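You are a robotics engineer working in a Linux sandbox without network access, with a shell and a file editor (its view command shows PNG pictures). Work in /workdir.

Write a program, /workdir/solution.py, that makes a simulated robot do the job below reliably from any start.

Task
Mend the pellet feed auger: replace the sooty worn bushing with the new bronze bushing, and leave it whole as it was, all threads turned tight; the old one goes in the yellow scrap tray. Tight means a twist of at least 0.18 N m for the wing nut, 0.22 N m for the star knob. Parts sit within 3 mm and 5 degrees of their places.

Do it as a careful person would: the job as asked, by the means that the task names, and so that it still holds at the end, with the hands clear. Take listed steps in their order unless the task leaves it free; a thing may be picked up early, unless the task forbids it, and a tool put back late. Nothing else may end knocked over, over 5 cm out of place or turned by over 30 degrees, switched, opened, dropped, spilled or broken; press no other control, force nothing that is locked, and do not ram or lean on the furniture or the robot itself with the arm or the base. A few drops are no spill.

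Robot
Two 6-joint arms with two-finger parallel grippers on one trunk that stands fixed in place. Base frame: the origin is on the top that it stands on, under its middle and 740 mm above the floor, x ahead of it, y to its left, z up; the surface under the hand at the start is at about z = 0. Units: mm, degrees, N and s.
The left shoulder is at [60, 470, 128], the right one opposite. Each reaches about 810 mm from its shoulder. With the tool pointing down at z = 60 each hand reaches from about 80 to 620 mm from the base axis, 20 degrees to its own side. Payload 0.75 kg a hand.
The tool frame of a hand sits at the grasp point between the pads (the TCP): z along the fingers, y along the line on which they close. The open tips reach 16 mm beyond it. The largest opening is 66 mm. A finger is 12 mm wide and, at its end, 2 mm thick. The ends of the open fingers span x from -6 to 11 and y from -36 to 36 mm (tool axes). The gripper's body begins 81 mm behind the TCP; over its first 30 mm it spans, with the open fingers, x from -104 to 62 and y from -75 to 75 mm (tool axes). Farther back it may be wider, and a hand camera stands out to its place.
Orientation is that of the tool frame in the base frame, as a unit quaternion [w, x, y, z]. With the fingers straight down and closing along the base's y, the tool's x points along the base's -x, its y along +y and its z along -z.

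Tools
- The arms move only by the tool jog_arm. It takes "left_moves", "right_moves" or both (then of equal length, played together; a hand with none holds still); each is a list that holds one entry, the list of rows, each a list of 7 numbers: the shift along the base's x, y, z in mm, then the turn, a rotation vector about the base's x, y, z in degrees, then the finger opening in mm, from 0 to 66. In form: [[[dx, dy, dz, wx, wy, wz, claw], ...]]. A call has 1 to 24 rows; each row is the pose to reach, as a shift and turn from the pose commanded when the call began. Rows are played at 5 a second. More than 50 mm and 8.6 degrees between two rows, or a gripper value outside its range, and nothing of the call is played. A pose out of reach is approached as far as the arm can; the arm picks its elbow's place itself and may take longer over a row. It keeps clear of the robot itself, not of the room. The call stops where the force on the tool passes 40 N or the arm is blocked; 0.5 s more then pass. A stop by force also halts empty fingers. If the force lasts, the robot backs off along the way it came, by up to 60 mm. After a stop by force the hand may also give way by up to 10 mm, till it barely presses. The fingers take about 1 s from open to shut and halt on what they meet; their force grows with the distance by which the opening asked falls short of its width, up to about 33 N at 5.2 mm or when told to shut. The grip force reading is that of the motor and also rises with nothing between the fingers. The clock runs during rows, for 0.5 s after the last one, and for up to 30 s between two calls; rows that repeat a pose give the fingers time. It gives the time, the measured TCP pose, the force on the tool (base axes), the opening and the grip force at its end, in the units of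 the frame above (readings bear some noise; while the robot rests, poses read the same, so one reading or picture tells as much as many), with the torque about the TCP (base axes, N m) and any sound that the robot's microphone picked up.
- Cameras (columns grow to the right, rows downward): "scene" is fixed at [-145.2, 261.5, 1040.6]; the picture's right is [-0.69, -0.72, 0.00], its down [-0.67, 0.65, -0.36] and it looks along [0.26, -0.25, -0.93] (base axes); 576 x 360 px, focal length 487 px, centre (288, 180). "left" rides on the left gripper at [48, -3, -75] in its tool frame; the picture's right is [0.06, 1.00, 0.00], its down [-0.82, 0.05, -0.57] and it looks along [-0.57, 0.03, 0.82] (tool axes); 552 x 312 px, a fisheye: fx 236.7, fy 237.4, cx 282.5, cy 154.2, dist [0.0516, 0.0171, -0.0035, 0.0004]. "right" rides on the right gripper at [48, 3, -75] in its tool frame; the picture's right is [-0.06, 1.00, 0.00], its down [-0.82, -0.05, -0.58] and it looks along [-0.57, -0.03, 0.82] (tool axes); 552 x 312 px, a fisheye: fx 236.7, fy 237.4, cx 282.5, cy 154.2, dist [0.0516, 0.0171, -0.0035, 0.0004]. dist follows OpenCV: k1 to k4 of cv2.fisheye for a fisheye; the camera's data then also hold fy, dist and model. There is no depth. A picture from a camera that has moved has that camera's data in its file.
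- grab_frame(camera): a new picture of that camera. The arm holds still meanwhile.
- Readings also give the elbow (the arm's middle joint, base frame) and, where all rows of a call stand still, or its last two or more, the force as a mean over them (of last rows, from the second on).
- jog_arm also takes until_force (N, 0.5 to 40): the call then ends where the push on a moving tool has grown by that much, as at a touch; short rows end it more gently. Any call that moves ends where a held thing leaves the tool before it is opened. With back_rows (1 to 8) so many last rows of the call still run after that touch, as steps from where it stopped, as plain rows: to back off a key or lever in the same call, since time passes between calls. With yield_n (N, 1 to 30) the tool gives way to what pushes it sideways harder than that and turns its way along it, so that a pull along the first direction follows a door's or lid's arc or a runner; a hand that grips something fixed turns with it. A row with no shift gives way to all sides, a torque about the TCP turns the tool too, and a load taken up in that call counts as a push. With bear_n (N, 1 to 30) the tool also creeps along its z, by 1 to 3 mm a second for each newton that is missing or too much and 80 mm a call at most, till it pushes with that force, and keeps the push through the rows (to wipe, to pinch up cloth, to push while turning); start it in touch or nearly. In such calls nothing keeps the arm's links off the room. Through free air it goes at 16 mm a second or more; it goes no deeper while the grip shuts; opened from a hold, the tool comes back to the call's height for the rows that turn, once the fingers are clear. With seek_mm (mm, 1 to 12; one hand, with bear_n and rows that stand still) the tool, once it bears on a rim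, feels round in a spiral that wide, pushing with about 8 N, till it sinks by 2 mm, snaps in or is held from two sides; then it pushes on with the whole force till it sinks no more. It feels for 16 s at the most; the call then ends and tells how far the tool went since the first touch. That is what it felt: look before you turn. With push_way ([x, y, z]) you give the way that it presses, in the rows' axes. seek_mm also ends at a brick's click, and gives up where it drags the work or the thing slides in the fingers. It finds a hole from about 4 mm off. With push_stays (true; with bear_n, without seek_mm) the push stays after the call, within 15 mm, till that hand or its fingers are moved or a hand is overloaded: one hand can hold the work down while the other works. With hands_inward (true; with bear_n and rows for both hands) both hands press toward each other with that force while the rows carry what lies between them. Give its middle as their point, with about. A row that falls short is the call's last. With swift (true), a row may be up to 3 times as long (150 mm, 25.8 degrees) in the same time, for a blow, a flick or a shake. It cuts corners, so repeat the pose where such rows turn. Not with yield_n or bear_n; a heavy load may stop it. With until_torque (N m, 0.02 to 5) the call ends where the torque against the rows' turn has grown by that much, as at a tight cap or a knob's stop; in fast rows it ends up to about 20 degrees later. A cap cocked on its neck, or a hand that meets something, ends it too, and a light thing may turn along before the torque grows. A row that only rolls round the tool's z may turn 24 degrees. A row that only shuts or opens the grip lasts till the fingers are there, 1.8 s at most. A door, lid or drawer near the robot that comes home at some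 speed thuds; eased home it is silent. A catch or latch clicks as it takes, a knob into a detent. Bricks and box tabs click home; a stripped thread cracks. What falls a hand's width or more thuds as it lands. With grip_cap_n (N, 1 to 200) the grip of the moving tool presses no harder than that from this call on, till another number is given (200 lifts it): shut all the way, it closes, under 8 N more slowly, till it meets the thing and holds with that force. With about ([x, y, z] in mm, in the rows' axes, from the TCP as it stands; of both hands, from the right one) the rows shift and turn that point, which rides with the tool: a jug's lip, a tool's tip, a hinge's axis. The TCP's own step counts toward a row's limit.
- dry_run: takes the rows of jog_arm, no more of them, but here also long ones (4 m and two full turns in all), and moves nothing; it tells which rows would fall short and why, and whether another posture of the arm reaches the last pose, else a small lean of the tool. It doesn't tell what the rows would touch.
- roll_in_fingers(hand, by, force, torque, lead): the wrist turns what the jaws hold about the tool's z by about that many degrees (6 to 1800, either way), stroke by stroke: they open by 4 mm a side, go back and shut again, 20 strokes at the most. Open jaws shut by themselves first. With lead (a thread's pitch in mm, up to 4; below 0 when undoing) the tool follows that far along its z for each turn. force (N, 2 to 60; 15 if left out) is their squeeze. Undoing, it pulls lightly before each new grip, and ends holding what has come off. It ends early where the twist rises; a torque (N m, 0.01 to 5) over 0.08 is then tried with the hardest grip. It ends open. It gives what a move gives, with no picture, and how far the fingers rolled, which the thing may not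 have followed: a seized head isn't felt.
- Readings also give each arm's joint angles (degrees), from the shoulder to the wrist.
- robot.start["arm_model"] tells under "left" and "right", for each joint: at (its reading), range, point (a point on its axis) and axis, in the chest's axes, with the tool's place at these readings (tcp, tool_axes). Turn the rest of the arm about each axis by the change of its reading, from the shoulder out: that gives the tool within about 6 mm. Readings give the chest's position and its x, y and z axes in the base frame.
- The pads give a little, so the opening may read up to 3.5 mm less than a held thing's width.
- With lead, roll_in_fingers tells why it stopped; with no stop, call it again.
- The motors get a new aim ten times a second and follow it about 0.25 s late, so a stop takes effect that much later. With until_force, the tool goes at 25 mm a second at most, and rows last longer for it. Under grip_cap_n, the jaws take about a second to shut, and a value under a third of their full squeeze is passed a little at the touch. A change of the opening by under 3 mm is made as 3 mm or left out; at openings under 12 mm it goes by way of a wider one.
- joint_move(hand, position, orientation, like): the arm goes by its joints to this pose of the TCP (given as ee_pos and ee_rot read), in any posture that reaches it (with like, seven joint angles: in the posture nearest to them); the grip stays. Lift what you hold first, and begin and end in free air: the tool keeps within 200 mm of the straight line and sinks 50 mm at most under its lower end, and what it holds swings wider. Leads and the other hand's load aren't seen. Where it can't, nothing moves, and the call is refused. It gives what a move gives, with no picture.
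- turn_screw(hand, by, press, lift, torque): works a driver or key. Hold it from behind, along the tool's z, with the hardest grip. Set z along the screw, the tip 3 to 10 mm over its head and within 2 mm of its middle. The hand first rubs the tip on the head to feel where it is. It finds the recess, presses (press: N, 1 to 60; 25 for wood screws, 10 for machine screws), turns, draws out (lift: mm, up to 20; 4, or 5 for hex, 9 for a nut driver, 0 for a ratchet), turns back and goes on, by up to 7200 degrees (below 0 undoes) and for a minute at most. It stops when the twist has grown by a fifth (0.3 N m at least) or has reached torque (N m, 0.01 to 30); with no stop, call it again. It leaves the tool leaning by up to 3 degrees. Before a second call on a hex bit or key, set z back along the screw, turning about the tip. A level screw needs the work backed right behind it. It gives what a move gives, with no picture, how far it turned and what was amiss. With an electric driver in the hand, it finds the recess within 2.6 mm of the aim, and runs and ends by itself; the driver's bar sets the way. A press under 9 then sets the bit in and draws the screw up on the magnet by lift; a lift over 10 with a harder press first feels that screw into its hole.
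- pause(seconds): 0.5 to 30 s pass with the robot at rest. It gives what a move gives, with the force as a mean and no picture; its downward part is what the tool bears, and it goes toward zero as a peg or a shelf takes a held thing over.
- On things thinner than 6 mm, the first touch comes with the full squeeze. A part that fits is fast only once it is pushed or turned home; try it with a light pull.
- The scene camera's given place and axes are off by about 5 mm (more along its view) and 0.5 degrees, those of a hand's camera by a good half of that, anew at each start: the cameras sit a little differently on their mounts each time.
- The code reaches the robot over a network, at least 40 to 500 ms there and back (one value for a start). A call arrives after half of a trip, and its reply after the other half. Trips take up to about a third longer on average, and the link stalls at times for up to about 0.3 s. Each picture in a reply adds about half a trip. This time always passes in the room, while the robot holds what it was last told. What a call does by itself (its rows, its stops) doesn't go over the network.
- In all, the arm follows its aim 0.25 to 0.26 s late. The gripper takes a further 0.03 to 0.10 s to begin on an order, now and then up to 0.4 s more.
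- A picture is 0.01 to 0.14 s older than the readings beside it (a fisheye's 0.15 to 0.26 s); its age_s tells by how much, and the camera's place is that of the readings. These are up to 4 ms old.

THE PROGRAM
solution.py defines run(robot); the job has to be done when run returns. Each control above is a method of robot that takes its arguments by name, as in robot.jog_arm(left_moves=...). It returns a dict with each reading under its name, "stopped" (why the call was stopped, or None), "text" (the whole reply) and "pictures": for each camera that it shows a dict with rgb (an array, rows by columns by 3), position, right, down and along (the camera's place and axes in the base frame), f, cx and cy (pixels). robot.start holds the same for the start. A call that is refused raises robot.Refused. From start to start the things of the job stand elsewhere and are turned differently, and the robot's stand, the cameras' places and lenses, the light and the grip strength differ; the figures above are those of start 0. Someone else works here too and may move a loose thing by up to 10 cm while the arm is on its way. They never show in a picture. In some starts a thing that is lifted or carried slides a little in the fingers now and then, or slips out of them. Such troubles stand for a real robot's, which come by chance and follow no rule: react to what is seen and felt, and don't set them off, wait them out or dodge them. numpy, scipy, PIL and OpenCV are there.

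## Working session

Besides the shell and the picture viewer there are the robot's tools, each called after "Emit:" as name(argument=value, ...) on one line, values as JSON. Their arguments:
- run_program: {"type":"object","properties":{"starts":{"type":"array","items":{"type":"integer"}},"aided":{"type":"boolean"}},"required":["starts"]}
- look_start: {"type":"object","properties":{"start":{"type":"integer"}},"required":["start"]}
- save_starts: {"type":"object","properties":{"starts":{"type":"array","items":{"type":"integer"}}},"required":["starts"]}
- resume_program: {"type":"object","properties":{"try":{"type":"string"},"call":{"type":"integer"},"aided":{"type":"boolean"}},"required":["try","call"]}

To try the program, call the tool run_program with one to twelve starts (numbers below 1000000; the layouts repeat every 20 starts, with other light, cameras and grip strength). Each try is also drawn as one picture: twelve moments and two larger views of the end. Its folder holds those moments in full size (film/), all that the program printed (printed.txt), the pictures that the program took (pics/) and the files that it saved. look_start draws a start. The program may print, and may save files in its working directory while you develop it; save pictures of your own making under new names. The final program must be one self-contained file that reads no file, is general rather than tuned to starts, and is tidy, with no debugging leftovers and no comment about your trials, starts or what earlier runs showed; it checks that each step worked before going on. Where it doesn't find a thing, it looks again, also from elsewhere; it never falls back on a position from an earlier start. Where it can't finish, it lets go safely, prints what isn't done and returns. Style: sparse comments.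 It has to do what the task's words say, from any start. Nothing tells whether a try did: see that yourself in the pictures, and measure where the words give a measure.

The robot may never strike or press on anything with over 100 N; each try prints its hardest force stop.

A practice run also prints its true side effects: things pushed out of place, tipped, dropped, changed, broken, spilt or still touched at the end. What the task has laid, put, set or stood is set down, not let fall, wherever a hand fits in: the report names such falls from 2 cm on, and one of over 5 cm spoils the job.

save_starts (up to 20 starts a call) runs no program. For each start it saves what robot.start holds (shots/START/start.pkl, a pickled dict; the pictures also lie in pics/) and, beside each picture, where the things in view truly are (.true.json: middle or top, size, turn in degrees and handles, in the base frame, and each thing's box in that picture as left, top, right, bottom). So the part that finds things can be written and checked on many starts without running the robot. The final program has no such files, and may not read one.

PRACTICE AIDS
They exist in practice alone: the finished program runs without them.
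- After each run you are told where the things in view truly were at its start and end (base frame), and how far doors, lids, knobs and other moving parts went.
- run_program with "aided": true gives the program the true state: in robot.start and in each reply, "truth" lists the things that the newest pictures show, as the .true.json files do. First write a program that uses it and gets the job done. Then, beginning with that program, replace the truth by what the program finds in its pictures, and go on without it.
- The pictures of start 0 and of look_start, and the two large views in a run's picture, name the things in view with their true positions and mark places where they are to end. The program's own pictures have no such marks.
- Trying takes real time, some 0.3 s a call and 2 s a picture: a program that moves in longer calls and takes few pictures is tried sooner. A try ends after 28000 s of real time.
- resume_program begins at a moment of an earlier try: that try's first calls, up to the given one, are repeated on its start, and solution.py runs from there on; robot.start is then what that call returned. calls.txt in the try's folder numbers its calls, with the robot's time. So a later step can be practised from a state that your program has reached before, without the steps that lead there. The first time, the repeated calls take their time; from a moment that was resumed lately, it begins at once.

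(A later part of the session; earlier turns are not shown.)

```bash
cd /workdir && wc -l src/*.py && cat src/70_job.py
```

```text
  142 src/10_geom.py
  275 src/20_vision.py
   97 src/30_model.py
  289 src/40_robot.py
  172 src/50_plan.py
  136 src/60_find.py
  281 src/65_bench.py
  393 src/70_job.py
   11 src/80_run.py
 1796 total
class Pin:
    """Where a pin may be, beside its supposed place, judged by where a part has passed or caught on it."""

    GRID = np.mgrid[-6:6.1:0.3, -6:6.1:0.3].transpose(1, 2, 0)

    def __init__(self):
        self.chance = (1 + (self.GRID ** 2).sum(2) / 6) ** -2.5

    def note(self, offset, play, passed):
        within = 1 / (1 + (np.linalg.norm(self.GRID - offset, axis=2) / (play + (0.8 if passed else 0.4))) ** 6)
        self.chance *= 0.03 + within if passed else 1 - 0.9 * within

    def likeliest(self):
        return self.GRID.reshape(-1, 2)[cv2.GaussianBlur(self.chance, (0, 0), 2).argmax()]


class Job(Bench):
    """The steps of the repair. Each goes on from however the things then are, so it can be tried again."""

    TIGHT = 0.55  # read at the wrist, whose own friction is in it

    def steps(self):
        stack = [self.plate, *self.nuts, self.gear, self.knob]
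        return [("find the auger, the tray and the new bushing", self.survey, ()),
                *((f"take off the {part.name}", self.take_off, (part,)) for part in stack[::-1]),
                ("put the worn bushing in the tray", self.scrap, ()),
                *((f"fit the {part.name}", self.fit, (part,)) for part in (self.new, *stack)),
                ("clear the hands", self.withdraw, ())]

    def spots(self, part, tilt=0.0, near=None):
        """Free places on the table for the part, tilted so far."""
        room, cells = self.table.room(self.things(part)), self.table.cells(20)
        near = self.cal.auger()[:3, 3] + (30, 190 * self.arm.side, 0) if near is None else near
        half, end = (20, 50) if part.kind is PLATE else (part.kind.high[0], 0)
        tall = self.table.obstacles[self.table.obstacles[:, 2] > 160] * (1, 1, 0)
        cells = cells[room(cells) > half + 25]
        costs = [norm(p - near) / 120 + (130 - np.linalg.norm(tall - p, axis=1).min(initial=130)) / 30 for p in cells]
        poses = np.reshape([upright(p, yaw) for p in cells for yaw in range(0, 360, 30)], (-1, 4, 4))
        free = room(carry_all(poses, np.outer((-end, 0, end), X))).min(1) - half
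        costs = np.repeat(costs, 12) + np.maximum(0, 50 - free) / 12
        best = [i for i in np.argsort(costs) if free[i] > 25][:2400]
        return Places(costs[best], poses[best] @ part.kind.laid(tilt), self.HOVER)

    def seats(self, part):
        seat, rise = self.cal.auger() @ part.seat, part.top + 12 - part.seat[2, 3]
        turns = np.arange(0, 360, 180 if part.kind is PLATE else 15)
        return Places(3.0 * (part.kind in (GEAR, PLATE)) * (turns > 0), np.array([rolled(seat, turn) for turn in turns]), max(self.HOVER, rise))

    def in_tray(self):
        poses = np.array([upright((x, y, TRAY_FLOOR), yaw) for x in range(-36, 37, 12) for y in range(-20, 21, 10) for yaw in range(0, 360, 15)])
        return Places(np.linalg.norm(poses[:, :2, 3], axis=1) / 40, self.tray @ poses @ BUSHING.laid(self.old.tilt()), self.HOVER + 10)

    def rise(self, part):
        """How far a part must rise to be clear of its pin or of the things around it."""
        return max(self.HOVER, part.top + 10 - part.pose[2, 3]) if part.pinned else self.HOVER

    def hold(self, arm, part, places):
        return self.planner(arm, part).hold(part.kind, self.where(part), self.rise(part), places)

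    def close_on(self, arm, part):
        """Shuts the fingers on the part; tells whether they have it."""
        arm.grip(0)
        return abs(arm.opening - part.kind.grip(part.pose)[1]) < 5

    def pick(self, arm, part, places):
        """Grips the part so that it can go to one of the places, and lifts it clear."""
        self.use(arm)
        kind = part.kind
        for _ in range(3):
            source, hold, rise = self.where(part), self.hold(arm, part, places), self.rise(part)
            if hold is None:
                raise Trouble(f"no way to grip the {part.name}")
            self.go(arm, raised(source @ hold, rise), kind.grip(source)[2])
            if rise > self.HOVER + 5:
                arm.move(raised(source @ hold, self.HOVER))
            if not self.see_part(arm, part) and not part.pinned:
                part.lose(source)
                raise Trouble(f"the {part.name} is not where it was")
            moved = gap(self.where(part), source)
            if kind.period == 15 and part.tilt() < 30:
                hold = rolled(np.eye(4), -moved[5]) @ hold
            elif abs(moved[5]) > 12:
                continue
            break
        goal = self.where(part) @ hold
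        if norm(moved[:2]) > 2.5:
            arm.move(raised(goal, self.HOVER - 8))
        arm.approach(goal)
        if not self.close_on(arm, part):
            if not part.pinned:
                part.lose(source)
            raise Trouble(f"the fingers missed the {part.name}")
        self.lift(arm, part)

    def lift(self, arm, part):
        grasp, rise = inv(arm.tool) @ self.where(part), self.rise(part)
        grasp[1, 3] = -grasp[1, 2] * part.kind.grip(part.pose)[0]
        arm.load, arm.grasp = part, grasp
        part.lifted_at, part.pose, part.pinned = part.tilt(), None, False
        arm.move(raised(arm.tool, rise), 8)
        self.check_load(arm)
        self.see_load(arm)

    def hover(self, arm, places):
        """Takes the held part to just above the best of the places, which it gives."""
        place = self.planner(arm).place_for_load(places)
        if place is None:
            raise Trouble(f"no place for the {arm.load.name}")
        self.go(arm, raised(place @ inv(arm.grasp), places.rise))
        return place

    def set_down(self, arm, places):
        part, place = arm.load, self.hover(arm, places)
        self.see_load(arm)
        goal = place @ inv(arm.grasp)
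        arm.move(raised(goal, 7), 8)
        for depth in (2, 4.5, 7, 9.5):
            self.check_load(arm)
            if arm.adrift:
                break
            arm.move(raised(goal, -depth), 3)
            if arm.tool[2, 3] - goal[2, 3] + depth > 1.5:
                break
        self.check_load(arm)
        off = gap(arm.tool @ arm.grasp, place)
        if off[2] > 8:
            self.table.bare &= np.linalg.norm(self.table.grid - place[:3, 3], axis=2) > 40
            raise Trouble(f"something is in the way of the {part.name}")
        arm.load, part.pose = None, nudge(place, off * (1, 1, 0, 0, 0, 1))
        self.let_go(arm)
        if not self.see_part(arm, part):
            part.lose(place)
            raise Trouble(f"the {part.name} does not stand where it was put")

    def let_go(self, arm):
        arm.grip(min(66, arm.opening + 14))
        arm.move(raised(arm.tool, self.HOVER), 10)

    def relay(self, part, places, arms):
        """An arm and spots to which it can take the part as it lies, so that one of the arms gets it to the places."""
        spots = self.spots(part, part.tilt(), np.array([230.0, 0, 0]))
        middles = carry_all(spots.poses, [Z * part.kind.grip(part.pose)[0]])[:, 0]
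        for second in arms:
            planner, untried, good = self.planner(second, part), np.ones(len(middles), bool), []
            while untried.any() and len(good) < 24:
                distance = np.linalg.norm(middles - middles[untried.argmax()], axis=1)
                untried &= distance > 45
                here = np.flatnonzero(distance < 1)
                if part.kind.period == 15 and part.tilt() % 179 < 1:
                    good += list(here) * (planner.hold(part.kind, spots.poses[here[0]], spots.rise, places) is not None)
                else:
                    good += [i for i in here if planner.hold(part.kind, spots.poses[i], spots.rise, places) is not None]
            good = Places(spots.costs[good], spots.poses[good], spots.rise)
            for first in self.arms:
                if self.hold(first, part, good) is not None:
                    return first, good
        raise Trouble(f"no hand can bring the {part.name} to its place")

    def fetch(self, part, places, arms):
        """Gets the part into one of these arms' hands so that it can go to one of the places; rights it on the way."""
        arm = self.holder(part)
        if arm in arms and self.planner(arm).place_for_load(places) is not None:
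            return arm
        if arm:
            self.put_aside(arm)
        self.search(part)
        if part.pinned and part.kind.pitch:
            self.unscrew(self.arm, part, places)
            return self.arm
        for _ in range(6):
            goals, hands = places, arms
            if part.tilt() > tilt_of(places.poses[0]) + 30:
                goals, hands = self.spots(part, 90 * (part.tilt() > 150), part.pose[:3, 3]), self.arms
            arm = next((arm for arm in hands if self.hold(arm, part, goals) is not None), None)
            if arm is None:
                arm, goals = self.relay(part, goals, hands)
            self.pick(arm, part, goals)
            if goals is places:
                return arm
            self.set_down(arm, goals)
        raise Trouble(f"the {part.name} cannot be set upright")

    def put_aside(self, arm):
        """Sets the held part down, upright if the hand can."""
        part = arm.load
        near = None if arm is self.arm else arm.tool[:3, 3] * (1, 1, 0)
        for tilt in (0, part.tilt(), 90):
            spots = self.spots(part, tilt, near)
            if self.planner(arm).place_for_load(spots) is not None:
                break
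        self.set_down(arm, spots)

    def regrip(self, arm, part, end, start, stop):
        """Opens, rolls from start to stop (degrees from the pose end) and shuts again."""
        n = max(1, int(np.ceil(abs(stop - start) / 23)))
        goals = [raised(rolled(end, start + (stop - start) * t), hump(lean_of(end), t)) for t in np.arange(n + 1) / n]
        arm.follow(goals, STROKE_OPEN, learn=0.4)
        arm.arrive(goals[-1], 1.5, 1.2)
        if not self.close_on(arm, part):
            raise Trouble(f"the fingers lost the {part.name}")

    def stroke(self, arm, end, start, stop, rise, step, aside=np.eye(4), **options):
        """Rolls the shut hand, which is aside of the pose end, from start to stop while it rises; gives how far it got."""
        n, before = max(1, int(np.ceil(abs(stop - start) / step))), arm.q[5]
        goals = [raised(rolled(end, start + (stop - start) * t), rise * t) @ aside for t in np.arange(1, n + 1) / n]
        reply = arm.follow(goals, eager=0, **options)
        return abs(arm.q[5] - before), reply["stopped"]

    def comes_off(self, arm):
        """Pulls lightly at the gripped part."""
        before = arm.tool
        for pull in (5, 8):
            arm.move(raised(before, pull), 3)
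            if arm.tool[2, 3] - before[2, 3] > pull / 2 + 1:
                return True
            if arm.tool[2, 3] - before[2, 3] < 1.2:
                break
        arm.move(before, 4, eager=0)
        return False

    def unscrew(self, arm, part, places):
        """Undoes a nut or knob and lifts it off."""
        self.use(arm)
        kind, height, opening = part.kind, max(0, part.pose[2, 3] - part.seat[2, 3]), part.kind.grip(part.pose)[2]
        hold = self.planner(arm, part).hold(kind, self.cal.auger() @ part.seat, self.HOVER, places, strokes=True)
        if hold is None:
            raise Trouble(f"no way to turn the {part.name}")

        def end():
            return raised(self.cal.auger() @ part.seat @ hold, min(height, kind.travel))

        def first_roll():
            return 183 - (183 - yaw_of(hold) + yaw_of(part.pose)) % kind.period

        self.go(arm, raised(rolled(end(), first_roll()), self.HOVER), opening)
        if not self.see_part(arm, part) and not self.see_part(arm, part):
            part.lose(end())
            raise Trouble(f"the {part.name} is not to be seen")
        if abs(part.pose[2, 3] - part.seat[2, 3] - height) > 2.5:
            height = max(0, part.pose[2, 3] - part.seat[2, 3])
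        start = first_roll()
        goal = raised(rolled(end(), start), lean_of(hold) / 10 * abs(np.sin(np.radians(start))))
        self.go(arm, raised(goal, self.HOVER - 5), opening)
        arm.approach(goal)
        if not self.close_on(arm, part):
            raise Trouble(f"the fingers missed the {part.name}")
        for _ in range(24):
            gain = kind.pitch * start / 360
            _, stopped = self.stroke(arm, end(), start, 0, min(gain, max(0, kind.travel - height)), 20)
            height += gain
            part.pose = upright(part.seat[:3, 3] + Z * min(height, kind.travel), yaw_of(hold))
            if height > kind.travel - 0.8 * kind.pitch and self.comes_off(arm):
                part.pose = rolled(inv(self.cal.auger()) @ arm.tool @ inv(hold), yaw_of(hold))
                return self.lift(arm, part)
            if stopped:
                raise Trouble(f"the {part.name} does not turn")
            start = 180
            self.regrip(arm, part, end(), 0, start)
        raise Trouble(f"the {part.name} does not come off")

    def insert(self, arm, part):
        """Lowers the held part onto its pin, trying again nearby where it catches; gives the hand's pose there."""
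        kind = part.kind
        seat = self.planner(arm).place_for_load(self.seats(part))
        if seat is None:
            raise Trouble(f"no way to bring the {part.name} to its seat")
        yaw, bottom = yaw_of(inv(self.cal.auger()) @ seat), part.seat[2, 3] + kind.travel

        def hand(z, offset=(0, 0), twist=0.0):
            return self.cal.auger() @ upright((*(part.seat[:2, 3] + offset), z), yaw + twist) @ inv(arm.grasp)

        def foot():
            self.check_load(arm)
            return (inv(self.cal.auger()) @ arm.tool @ arm.grasp)[:3, 3] - (*part.seat[:2, 3], 0)

        self.go(arm, hand(part.top + 12))
        self.see_load(arm, self.see_auger(arm))
        pin, twist, drift = Pin(), 0.0, np.zeros(2)
        for gate, play in part.gates:
            for n in range(12):
                offset = pin.likeliest()
                if n and kind is PLATE and gate <= STUD_TOP:
                    twist = (0, 1.2, -1.2, 0, 2.4, -2.4)[n % 6]
                if n or gate == part.top or play < 1:
                    arm.move(hand(gate + 4, offset, twist), 5)
                    arm.settle(hand(gate + 4, offset, twist), 0.5, 2.0, tries=1 + (gate == part.top))
                    self.check_load(arm)
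                arm.move(hand(gate - 5.5, offset - drift, twist), 2.5)
                passed = foot()[2] < gate - 2.8
                pin.note(foot()[:2], play, passed)
                if passed:
                    break
                drift = np.clip(drift + 0.7 * (foot()[:2] - offset), -2.5, 2.5)
                arm.move(raised(arm.tool, 5), 5)
                before = arm.grasp
                if n % 2:
                    self.see_load(arm)
                if norm(gap(arm.grasp, before)[:3]) > 1.2:
                    pin = Pin()
            else:
                raise Trouble(f"the {part.name} does not go on")
        offset = pin.likeliest()
        arm.move(hand(bottom - 2, offset, twist), 3)
        if foot()[2] > bottom + 3:
            raise Trouble(f"the {part.name} does not go down")
        arm.load, part.pinned, part.pose = None, True, upright((*part.seat[:2, 3], bottom), yaw)
        return hand(bottom, offset, twist)

    def screw_on(self, arm, part, top):
        """Turns a nut or knob from the thread's start until it is tight."""
        kind, turned, start = part.kind, 0.0, 0.0
        turns = kind.travel / kind.pitch
        aside = pose(p=Z * PADS - carry(arm.grasp, Z * (kind.pinch + lean_of(top) / 15)))
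        for _ in range(20):
            end = raised(top @ inv(aside), -min(kind.travel, kind.pitch * turned / 360) - 0.5)
            if turned:
                self.regrip(arm, part, end, start, 0)
            start, stopped = self.stroke(arm, end, 0, 180, -kind.pitch / 2, 8 if turned > (turns - 1.2) * 360 else 20,
                                         np.eye(4) if turned else aside, until_torque=0.15)
            for _ in range(12 if stopped else 0):
                if start > 178 or arm.twist >= self.TIGHT:
                    break
                before = arm.q[5]
                arm.send([np.r_[0, 0, 0, arm.tool[:3, 2] * 6]])
                start += abs(arm.q[5] - before)
            turned += start
            part.pose = upright(part.seat[:3, 3] + Z * max(0, kind.travel - kind.pitch * turned / 360), yaw_of(part.pose) - start)
            if arm.twist >= self.TIGHT:
                break
        if arm.twist < self.TIGHT or turned < (turns - 1.5) * 360:
            raise Trouble(f"the {part.name} does not run down its thread")

    def take_off(self, part):
        self.search(part)
        if part.pinned:
            (self.unscrew if part.kind.pitch else self.pick)(self.arm, part, self.spots(part))
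        if self.arm.load:
            self.put_aside(self.arm)

    def scrap(self):
        self.search(self.old)
        if self.old.pose is None or (np.abs(inv(self.tray) @ self.where(self.old))[:3, 3] > (60, 45, 35)).any():
            arm = self.fetch(self.old, self.in_tray(), self.arms)
            self.hover(arm, self.in_tray())
            self.see_tray(arm)
            self.set_down(arm, self.in_tray())

    def fit(self, part):
        arm = self.fetch(part, self.seats(part), [self.arm])
        top = self.insert(arm, part)
        if part.kind.pitch:
            self.screw_on(arm, part, top)
        self.let_go(arm)
        if self.see_part(arm, part) and part.pose[2, 3] > part.seat[2, 3] + 3:
            raise Trouble(f"the {part.name} stands above its seat")
        self.back_off()

    def back_off(self):
        """Lets go of what is fast, and takes each hand straight up out of the work."""
        for arm in self.arms:
            if not arm.load and arm.claw < 1:
                arm.grip(min(66, arm.opening + 14))
            planner = self.planner(arm)
            for _ in range(6):
                up = arm.reach(raised(arm.tool, 20), spare=0.4)
                if up is None or planner.room_at(arm.q, arm.opening) > 10:
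                    break
                arm.move(raised(arm.tool, 20), 10)
                self.check_load(arm)

    def withdraw(self):
        for arm in self.arms:
            if arm.load:
                self.put_aside(arm)
            self.home(arm)

    def attempt(self, step, arguments=(), tries=8):
        """Runs a step, and again after each mishap; gives the last mishap if it never gets through."""
        trouble = None
        for arm in self.arms:
            arm.shunned = []
        for _ in range(tries):
            try:
                if trouble:
                    self.back_off()
                step(*arguments)
                return None
            except (Trouble, self.robot.Refused) as mishap:
                trouble = mishap
                print(f"Mishap: {mishap}.")
        return trouble
```

```bash
cd /workdir && cat src/40_robot.py src/80_run.py dev.py build.sh tr.sh
```

```text
class Trouble(Exception):
    pass


class Calibration:
    """Kalman filter for the auger's place and, per arm, joint offsets, camera mount, base and local error."""

    def __init__(self):
        arm = np.r_[0.6, 0.6, 0.6, 2.5, 2.5, 2.5, [3.0] * 3, [0.35] * 3, [1.5] * 3, [0.4] * 3, [0.1] * 3]
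        self.x = np.zeros(3 + 2 * len(arm))
        self.P = np.diag(np.r_[1.0, 1.0, 1.0, arm, arm] ** 2)
        self.first = {"left": 3, "right": 3 + len(arm)}
        self.local_spread = arm[15:] ** 2

    def auger(self, x=None):
        x = self.x if x is None else x
        return upright((x[0], x[1], 0), x[2])

    def suppose(self, T):
        """Starts anew from a rough place of the auger."""
        self.x[:3] = *T[:2, 3], yaw_of(T)
        self.P[:3], self.P[:, :3] = 0, 0
        self.P[:3, :3] = np.diag([22.0, 22.0, 5.0]) ** 2

    def age(self, hand, distance):
        """The local error fades as the hand moves on."""
        i = np.arange(15, 21) + self.first[hand]
        keep = np.exp(-distance / 150)
        self.x[i] *= keep
        self.P[i] *= keep
        self.P[:, i] *= keep
        self.P[i, i] += (1 - keep ** 2) * self.local_spread + self.local_spread * 0.05

    def observe(self, predict, fit):
        """predict(x) gives a camera pose; fit(pose, covariance) gives its correction and covariance, or None."""
        T = predict(self.x)
        H = np.array([gap(predict(self.x + 0.01 * unit), T) * 100 for unit in np.eye(len(self.x))]).T
        S = H @ self.P @ H.T + np.diag([0.1] * 3 + [0.03] * 3) ** 2
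        found = fit(T, S)
        if found is None:
            return False
        d, spread = found
        K = self.P @ H.T @ np.linalg.inv(S)
        step = K @ d
        self.x = self.x + step
        self.x = self.x + K @ (H @ step - gap(predict(self.x), T))
        self.P = self.P - K @ (S - spread) @ K.T
        return True


class Arm:
    """One arm, moved in true poses: the readings corrected by the calibration."""

    # Short of the robot's own body, of a wall behind the shoulder, of the stretched elbow and of the wrist's flip.
    LIMITS = np.array([(-76, 76), (-18, 68), (27, 170), (-120, 120), (9, 123.5), (-171, 171)])
    HOME = np.array([0.0, -12, 80, 0, 112, 0])
    EASE = np.array([1.5, 5, 22, 10, 10, 10])
    FRICTION = np.array([0.15, 0.25, 0.55, 0.22, 0.28, 0.25])

    def __init__(self, robot, name, calibration):
        self.robot, self.name, self.cal = robot, name, calibration
        start = robot.start
        self.chain = Chain(start["arm_model"][name], np.array(start["chest position"]))
        self.shoulder = self.chain.points[1]
        self.side = np.sign(self.shoulder[1])
        self.take(start)
        self.lens = inv(self.chain.forward(self.q)) @ View(start["pictures"][name]).read
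        self.claw = 66.0
        self.learned = np.zeros((2, 6))
        self.lag = self.band(self.q).mean(0)
        self.adrift, self.calibrated = True, False
        self.load, self.grasp, self.shunned = None, None, []
        self.last_look = self.tool

    def take(self, reply):
        w, x, y, z = reply[self.name + "_ee_rot"]
        read = pose(Rotation.from_quat([x, y, z, w]).as_matrix(), reply[self.name + "_ee_pos"])
        coarse = np.array(reply[self.name + "_joint angles"])[self.chain.live]
        fine = self.chain.solve(read, coarse)
        self.q = coarse if fine is None else fine
        self.opening = reply[self.name + "_opening"]
        self.twist = -np.dot(reply[self.name + "_torque"], read[:3, 2])
        return reply

    def errors(self, x=None):
        first = self.cal.first[self.name]
        return (self.cal.x if x is None else x)[first:first + 21]

    def tool_at(self, q, x=None):
        e = self.errors(x)
        return nudge(self.chain.forward(q + e[:6]), e[15:] + np.r_[e[12:15], 0, 0, 0])

    def mount(self, x=None):
        return nudge(self.lens, self.errors(x)[6:12])

    @property
    def tool(self):
        return self.tool_at(self.q)

    def as_read(self, goal):
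        e = self.errors()
        return nudge(goal, -e[15:] - np.r_[e[12:15], 0, 0, 0])

    def joints(self, goal, q):
        """The joint readings near q that put the true tool at the goal, or None."""
        q = self.chain.solve(self.as_read(goal), q + self.errors()[:6])
        return None if q is None else q - self.errors()[:6]

    def postures(self, goals):
        return self.chain.inverse(self.as_read(goals)) - self.errors()[:6]

    def reach(self, goal, spare=0.0):
        """The joint readings for the goal, or None if they are beyond the limits."""
        q = self.postures(goal[None])[0]
        return q if self.strain(q) <= 1 + spare else None

    def strain(self, q):
        """0 well within the joints' limits, 1 at the nearest one."""
        return np.maximum(0, (1 - np.minimum(q - self.LIMITS[:, 0], self.LIMITS[:, 1] - q) / self.EASE).max(-1))

    def band(self, q):
        """Command less reading of each joint as it turns down and as it turns up: its sag, less and plus its friction."""
        T, axes, points = self.chain.links(q)
        masses, load = np.array([points[2], points[4], T[:3, 3]]), np.zeros(6)
        for i in (1, 2):
            load[i] = axes[i] @ np.cross((0.6, 0.6, 0.4) @ (masses - points[i]), Z) / 500
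        friction = self.FRICTION + (0, 0.5 * abs(load[1]), 0, 0, 0, 0)
        return 0.92 * load + np.array([-friction, friction]) + self.learned

    def send(self, rows, claw=None, **options):
        """Plays rows and keeps track of how far the command leads the joints."""
        claws = np.broadcast_to(self.claw if claw is None else claw, len(rows))
        poses = [np.eye(4), *(nudge(np.eye(4), row) for row in rows)]
        if any(norm(d[:3]) > 49 or norm(d[3:]) > 8.4 for d in map(gap, poses[1:], poses)):
            options["swift"] = True
        moves = [[float(v) for v in (*row, c)] for row, c in zip(rows, claws)]
        aim = nudge(self.chain.forward(self.q + self.lag), rows[-1])
        reply = self.take(self.robot.jog_arm(**{self.name + "_moves": [moves]}, **options))
        self.claw = float(claws[-1])
        q = self.chain.solve(aim, self.q)
        if q is None or reply["stopped"] or "out of reach" in reply["text"]:
            self.lag, self.adrift = self.band(self.q).mean(0), True
        else:
            self.lag = q - self.q
        return reply

    def resync(self):
        """In free air: orders the pose that the arm is in, so that the command is known again."""
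        aim = self.q + self.band(self.q).mean(0)
        T = self.chain.forward(aim)
        x, y, z, w = Rotation.from_matrix(T[:3, :3]).as_quat().tolist()
        try:
            self.take(self.robot.joint_move(hand=self.name, position=T[:3, 3].tolist(), orientation=[w, x, y, z]))
        except self.robot.Refused:
            return
        self.lag, self.adrift = aim - self.q, False

    def rest(self, seconds=0.5):
        before = self.q
        self.take(self.robot.pause(seconds=seconds))
        self.lag = self.lag + before - self.q

    def play(self, targets, claw=None, eager=1.0, learn=0.0, **options):
        """Plays joint targets, each joint led by its friction in the way that it goes. In free air it can learn that lead."""
        start, q, rows = self.chain.forward(self.q + self.lag), self.q, []
        low, high = self.band(q)
        way = np.clip(2 * (self.lag - low) / np.maximum(high - low, 0.1) - 1, -1, 1)
        for new in targets:
            way = np.clip(way + (new - q) * 14, -1, 1)
            q = new
            low, high = self.band(q)
            rows.append(gap(self.chain.forward(q + (low + high + (high - low) * way * eager) / 2), start))
        reply = self.send(rows, claw, **options)
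        if learn and not self.adrift:
            shares = np.clip([0.5 - way, 0.5 + way], 0, 1)
            self.learned = np.clip(self.learned + learn * shares * np.clip(q - self.q, -0.5, 0.5), -0.7, 0.7)
        return reply

    def follow(self, goals, claw=None, **options):
        targets = [self.q]
        for goal in goals:
            targets.append(self.joints(goal, targets[-1]))
            if targets[-1] is None:
                raise Trouble("a pose is out of reach")
        return self.play(targets[1:], claw, **options)

    def move(self, goal, speed=15.0, claw=None, **options):
        """Goes straight to the goal, by so many mm a row."""
        here = self.tool
        d = gap(goal, here)
        n = int(np.clip(np.ceil(max(norm(d[:3]) / speed, norm(d[3:]) / 7)), 1, 24))
        return self.follow([nudge(here, d * (i + 1) / n) for i in range(n)], claw, **options)

    def travel(self, way, claw=None):
        """Goes through these joint poses, with a soft start and end."""
        way = np.vstack([self.q, way])
        shifts = np.linalg.norm(np.diff([self.tool_at(q)[:3, 3] for q in way], axis=0), axis=1)
        rows = np.r_[0, np.cumsum(np.maximum(shifts / 30, (np.abs(np.diff(way, axis=0)) / (6, 6, 6, 6, 6, 13)).max(1)) + 1e-6)]
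        t = np.linspace(0, 1, int(np.clip(np.ceil(rows[-1]), 1, 24)) + 1)[1:]
        t = (t - 0.4 * np.sin(2 * np.pi * t) / (2 * np.pi)) * rows[-1]
        return self.play(np.transpose([np.interp(t, rows, joint) for joint in way.T]), claw, learn=0.25)

    def settle(self, goal, side=0.7, height=1.5, tries=3):
        for _ in range(tries):
            e = gap(goal, self.tool)
            if norm(e[:2]) < side and abs(e[2]) < height and norm(e[3:]) < 1:
                return
            self.move(goal, 8, learn=0.6)

    def arrive(self, goal, side=0.8, height=1.0):
        """As settle, for a pose that nothing should keep the hand from."""
        self.settle(goal, side, height, 4)
        e = gap(goal, self.tool)
        if norm(e[:2]) > 3.5 or abs(e[2]) > 4.5:
            self.adrift = True
            raise Trouble("the fingers are held up")

    def approach(self, goal):
        self.move(goal, 10, learn=0.6)
        self.arrive(goal)

    def grip(self, claw):
        return self.send([np.zeros(6)], claw)

    def look(self):
        self.rest()
        view = View(self.robot.grab_frame(camera=self.name)["pictures"][self.name])
        q = self.chain.solve(view.read @ inv(self.lens), self.q)
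        view.q, view.opening = self.q if q is None else q, self.opening
        moved = gap(self.tool, self.last_look)
        self.cal.age(self.name, norm(moved[:3]) + norm(moved[3:]))
        self.last_look = self.tool
        self.place(view)
        return view

    def camera(self, view, x=None):
        return self.tool_at(view.q, x) @ self.mount(x)

    def place(self, view):
        view.pose = self.camera(view)
        view.tool = self.tool_at(view.q)
        view.mask_fingers(self.mount(), view.opening)

    def fit_fingers(self, view):
        """Finds the camera's true place on the hand from the outline of the open fingers."""
        points, along = [], []
        for side in (-1, 1):
            for a, b, t in FINGER_EDGES:
                a, b = ((np.array(v) + Y * view.opening / 2) * (1, side, 1) for v in (a, b))
                points.append(a + t[:, None] * (b - a))
                along.append(np.tile(-side * (b - a) / norm(b - a), (len(t), 1)))
        edges = np.vstack(points), np.vstack(along)

        def fit(T, S):
            normal = view.project_edges(*edges, T)[1]
            shifts = np.mgrid[-11:12, -11:12, -11:12].reshape(3, -1).T * np.sqrt(np.diag(S)[:3]) / 3
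            uv = view.pixels(edges[0] - shifts[:, None], T)
            finger, beside = (view.sample(uv + k * normal)[..., 0] for k in (-2, 2))
            shift = shifts[np.clip(beside - finger, 0, 35).sum(1).argmax()]
            d, spread, share, _ = fit_edges(view, lambda _: edges, lambda d: nudge(T, d), S, (5, 5, 4, 3, 2, 2), 0.6,
                                            rising=True, start=np.r_[shift, 0, 0, 0])
            return (d, spread + np.diag([0.15] * 3 + [0.0] * 3) ** 2) if share > 0.7 else None

        ok = self.cal.observe(self.mount, fit)
        self.place(view)
        return ok

    def fit_auger(self, view, shape, others=(), wide=False, guess=None):
        """Corrects the calibration by the auger's edges; others are (solids, pose in the auger's frame)."""
        def edges(camera):
            return seen_edges(view, shape, camera, others, 2.5)

        def fit(T, S):
            start = T if guess is None else guess
            for reach in (32, 6) if wide else ():
                P, along = edges(start)
                if len(P) < 60:
                    return None
                start = start @ view.best_turn(P, along, start, reach)
            reaches = (9, 9, 7, 7, 5, 5, 4, 3, 3, 2, 2, 2) if wide else (4, 3, 3, 2, 2)
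            d, spread, view.share, view.count = fit_edges(view, edges, lambda d: nudge(start, d), S, reaches)
            return (gap(nudge(start, d), T), spread) if view.share > 0.55 and view.count > 60 else None

        view.share = view.count = 0
        ok = self.cal.observe(lambda x: inv(self.cal.auger(x)) @ self.camera(view, x), fit)
        self.place(view)
        return ok


def run(robot):
    job = Job(robot)
    steps = job.steps()
    for i, (_, step, arguments) in enumerate(steps):
        trouble = job.attempt(step, arguments)
        if trouble:
            job.attempt(job.back_off, tries=2)
            job.attempt(job.withdraw, tries=3)
            print(f"Giving up, as {trouble}. Not done:", "; ".join(what for what, _, _ in steps[i:]) + ".")
            return
    print("The auger is mended and the worn bushing is in the tray.")
# ---- dev helpers
import pickle, time, os, io, traceback
np.set_printoptions(precision=1, suppress=True, linewidth=200)
_print = print
def print(*a, **k):
    if not str(a[0]).startswith('Mishap'): _print(*a, **k)
class Spy:
    def __init__(s, robot, n=0): s._r = robot; s.start = robot.start; s.Refused = robot.Refused; s.n = n; s.truth = {}; s.clock=robot.start['clock']; s.note(robot.start); s.last=robot.start
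    def note(s, r):
        for t in r.get('truth') or []:
            s.truth[t['name'] + ('' if 'nut' not in t['name'] else str([u for u in r['truth'] if 'nut' in u['name']].index(t)))] = t
        if r.get('truth') is not None: s.fresh = r['truth']
    def __getattr__(s, k):
        f = getattr(s._r, k)
        def g(**a):
            r = f(**a); s.n += 1; s.note(r); s.clock = r.get('clock', s.clock)
            if 'left_force' in r: s.last = r
            ex = [x for x in r['text'].split('\n') if not x.strip().startswith(('left_', 'right_', 'chest', 'clock', 'left joints', 'right joints', 'taken', 'stops so far', 'hardest press', 'hardest press of'))]
            if k != 'dry_run' and (ex or r['stopped']): say('!', k, str(ex or r['stopped'])[:170].replace('the commanded pose is now the measured one', ''))
            return r
        return g
LOG, MOVES, D = [], [], {}
TRACE = open('trace.txt', 'w')
def say(*a, loud=False):
    r = D['robot']; line = '%d %.0fs ' % (r.n, r.clock) + ' '.join(('%.2f' % x if isinstance(x, float) else str(x)) for x in a)
    print(line, file=TRACE, flush=True)
    if loud: print(line)
def ps(T): return '%s y%.0f t%.0f' % (T[:3, 3], yaw_of(T), min(tilt_of(T), 180 - tilt_of(T)))
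def true_of(part):
    key = part.name.split()[-1]; key = {'worn bushing': 'sooty', 'new bushing': 'bronze'}.get(part.name, key)
    return [(t['centre'], t['yaw'], t['tilt']) for t in getattr(D['robot'], 'fresh', []) if key in t['name'] and 'centre' in t]
def hook(cls, name, after, before=None):
    f = getattr(cls, name)
    def g(self, *a, **k):
        pre = before(self, *a, **k) if before else None
        r = f(self, *a, **k); after(self, r, pre, *a, **k); return r
    setattr(cls, name, g)
def logscene(job, v, pre):
    v.idx = len(LOG); LOG.append(dict(tag='scene', rgb=v.rgb, f=v.f, c=v.c, k=v.k, pose=v.pose, tool=None, truth=getattr(job.robot, 'fresh', None)))
hook(Job, 'scene', logscene)
hook(Job, 'find_auger', lambda s, r, pre, views: say('auger', r, s.cal.x[:3], s.arm.errors()[:6], s.scene_shift))
def logpic(arm, v, pre):
    v.entry = dict(tag='%d' % arm.robot.n, rgb=v.rgb, f=v.f, c=v.c, k=v.k, pose=v.pose, tool=v.tool, op=arm.opening, truth=getattr(arm.robot, 'fresh', None), auger=arm.cal.auger(), load=arm.load and arm.load.name, grasp=arm.grasp, arm=arm.name)
    v.idx = len(LOG); LOG.append(v.entry)
hook(Arm, 'look', logpic)
def repose(arm, r, pre, v):
    if hasattr(v, 'entry'): v.entry.update(pose=v.pose, tool=v.tool, auger=arm.cal.auger())
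hook(Arm, 'place', repose)
hook(Arm, 'fit_auger', lambda s, r, pre, v, *a, **k: say('  pic', v.idx, 'auger', r, float(v.share), v.count, 'corr', gap(v.tool, pre), 'at', ps(v.tool)), lambda s, v, *a, **k: v.tool)
hook(Arm, 'fit_fingers', lambda s, r, pre, v: r or say('  pic', v.idx, 'FINGERS FAILED'))
def played(s, r, pre, targets, *a, **k):
    MOVES.append((s.name, pre, targets[-1], s.q, s.lag, s.learned, k.get("learn"), s.load and s.load.name))
    say('    mv', ps(s.tool), 'err', gap(s.tool, s.tool_at(targets[-1])), 'op', s.opening, 'F', np.array(r[s.name + '_force']), 'tw', float(s.twist))
hook(Arm, 'play', played, lambda s, *a, **k: s.q)
hook(Job, 'match', lambda s, r, pre, v, part, guess, *a, **k: say('  pic', v.idx, 'held' if len(a) > 1 else 'part', part.name, ps(r[0]), 'moved', gap(r[0], guess[len(guess) // 2 * (len(a) < 2)]), 'n', len(guess), 'share', float(r[1]), true_of(part)))
hook(Job, 'blobs', lambda s, r, pre, part, views: say('  blobs', part.name, [v.idx for v in views], *[T[:2, 3] for T in r[:5]]))
hook(Job, 'find_tray', lambda s, r, pre, *a: say('  tray', ps(s.tray)))
hook(Job, 'see_tray', lambda s, r, pre, *a: say('  tray seen', ps(s.tray)))
hook(Job, 'close_on', lambda s, r, pre, arm, part: say('  shut', part.name, arm.opening))
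hook(Arm, 'send', lambda s, r, pre, rows, *a, **k: len(rows) == 1 and abs(rows[0][5]) > 3 and say('    twist', float(s.twist), float(s.lag[5])))
hook(Pin, 'note', lambda s, r, pre, o, play, passed: say('  gate', 'passed' if passed else 'MISS', o, play, 'next', s.likeliest()))
class Pk(pickle.Pickler):
    def persistent_id(s, o):
        if o is D['robot']: return 'ROBOT'
        if isinstance(o, (type, Kind)):
            for k, v in globals().items():
                if v is o: return k
class Unpk(pickle.Unpickler):
    def persistent_load(s, k): return D['robot'] if k == 'ROBOT' else globals()[k]
CFG = {}
exec(open('/workdir/cfg.py').read())
def run(robot):
    first = 0
    if CFG.get('resume'):
        path, first = CFG['resume']; D['robot'] = Spy(robot)
        job, n = Unpk(open('/workdir/runs/%s/ck_%d.pkl' % (path, first), 'rb')).load(); D['robot'].n = n
        for a in job.arms:
            q = a.q; a.take(robot.start) if a.name + '_ee_pos' in robot.start else None; a.lag = a.lag + q - a.q
    else:
        D['robot'] = Spy(robot); job = Job(D['robot'])
    t0 = time.time()
    try:
        for i, (what, step, arguments) in enumerate(job.steps()):
            if i < first: continue
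            if i > CFG.get('last', 99): break
            Pk(open('ck_%d.pkl' % i, 'wb')).dump((job, D['robot'].n)); say('STEP', i, what, loud=CFG.get('loud', False))
            def traced(*a):
                try: step(*a)
                except (Trouble, robot.Refused) as e:
                    key = (D['robot'].n, str(e)); say('MISHAP', i, e, loud=key != D.get('said')); D['said'] = key
                    Pk(open('mis_%d.pkl' % D['robot'].n, 'wb')).dump((job, D['robot'].n)); raise
            if job.attempt(traced, arguments, CFG.get('tries', 8)): raise Trouble('gave up')
        say('DONE', loud=True)
    except Exception as e:
        say('FAILED', i, what, repr(e), loud=True); traceback.print_exc(file=TRACE)
        if not isinstance(e, Trouble): print(traceback.format_exc()[-700:])
    finally:
        try:
            v = View(D['robot'].grab_frame(camera='scene')['pictures']['scene']); LOG.append(dict(tag='end', rgb=v.rgb, f=v.f, c=v.c, k=v.k, pose=v.pose, tool=None, truth=getattr(D['robot'], 'fresh', None)))
        except Exception: pass
        pickle.dump(LOG, open('log.pkl', 'wb')); pickle.dump(MOVES, open('moves.pkl', 'wb')); print('real %.0f s, cpu %.0f s' % (time.time() - t0, time.process_time())); TRACE.flush()
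#!/bin/bash
cd /workdir; cat src/*.py "$@" > solution.py; python3 -m py_compile solution.py && wc -l solution.py
#!/bin/bash
# tr.sh run [pattern]: short trace
f=$(ls -d /workdir/runs/$1*/trace.txt | head -1)
grep -v -e '    mv' -e 'shut .* nut 12' -e 'shut star knob 29' -e 'auger True 0.[89]' -e 'auger True 1' -e ' twist ' $f | sed 's/  */ /g; s/\[ /[/g; s/ \]/]/g; s/\.0\([],]\)/\1/g' | cut -c1-${2:-170}
```

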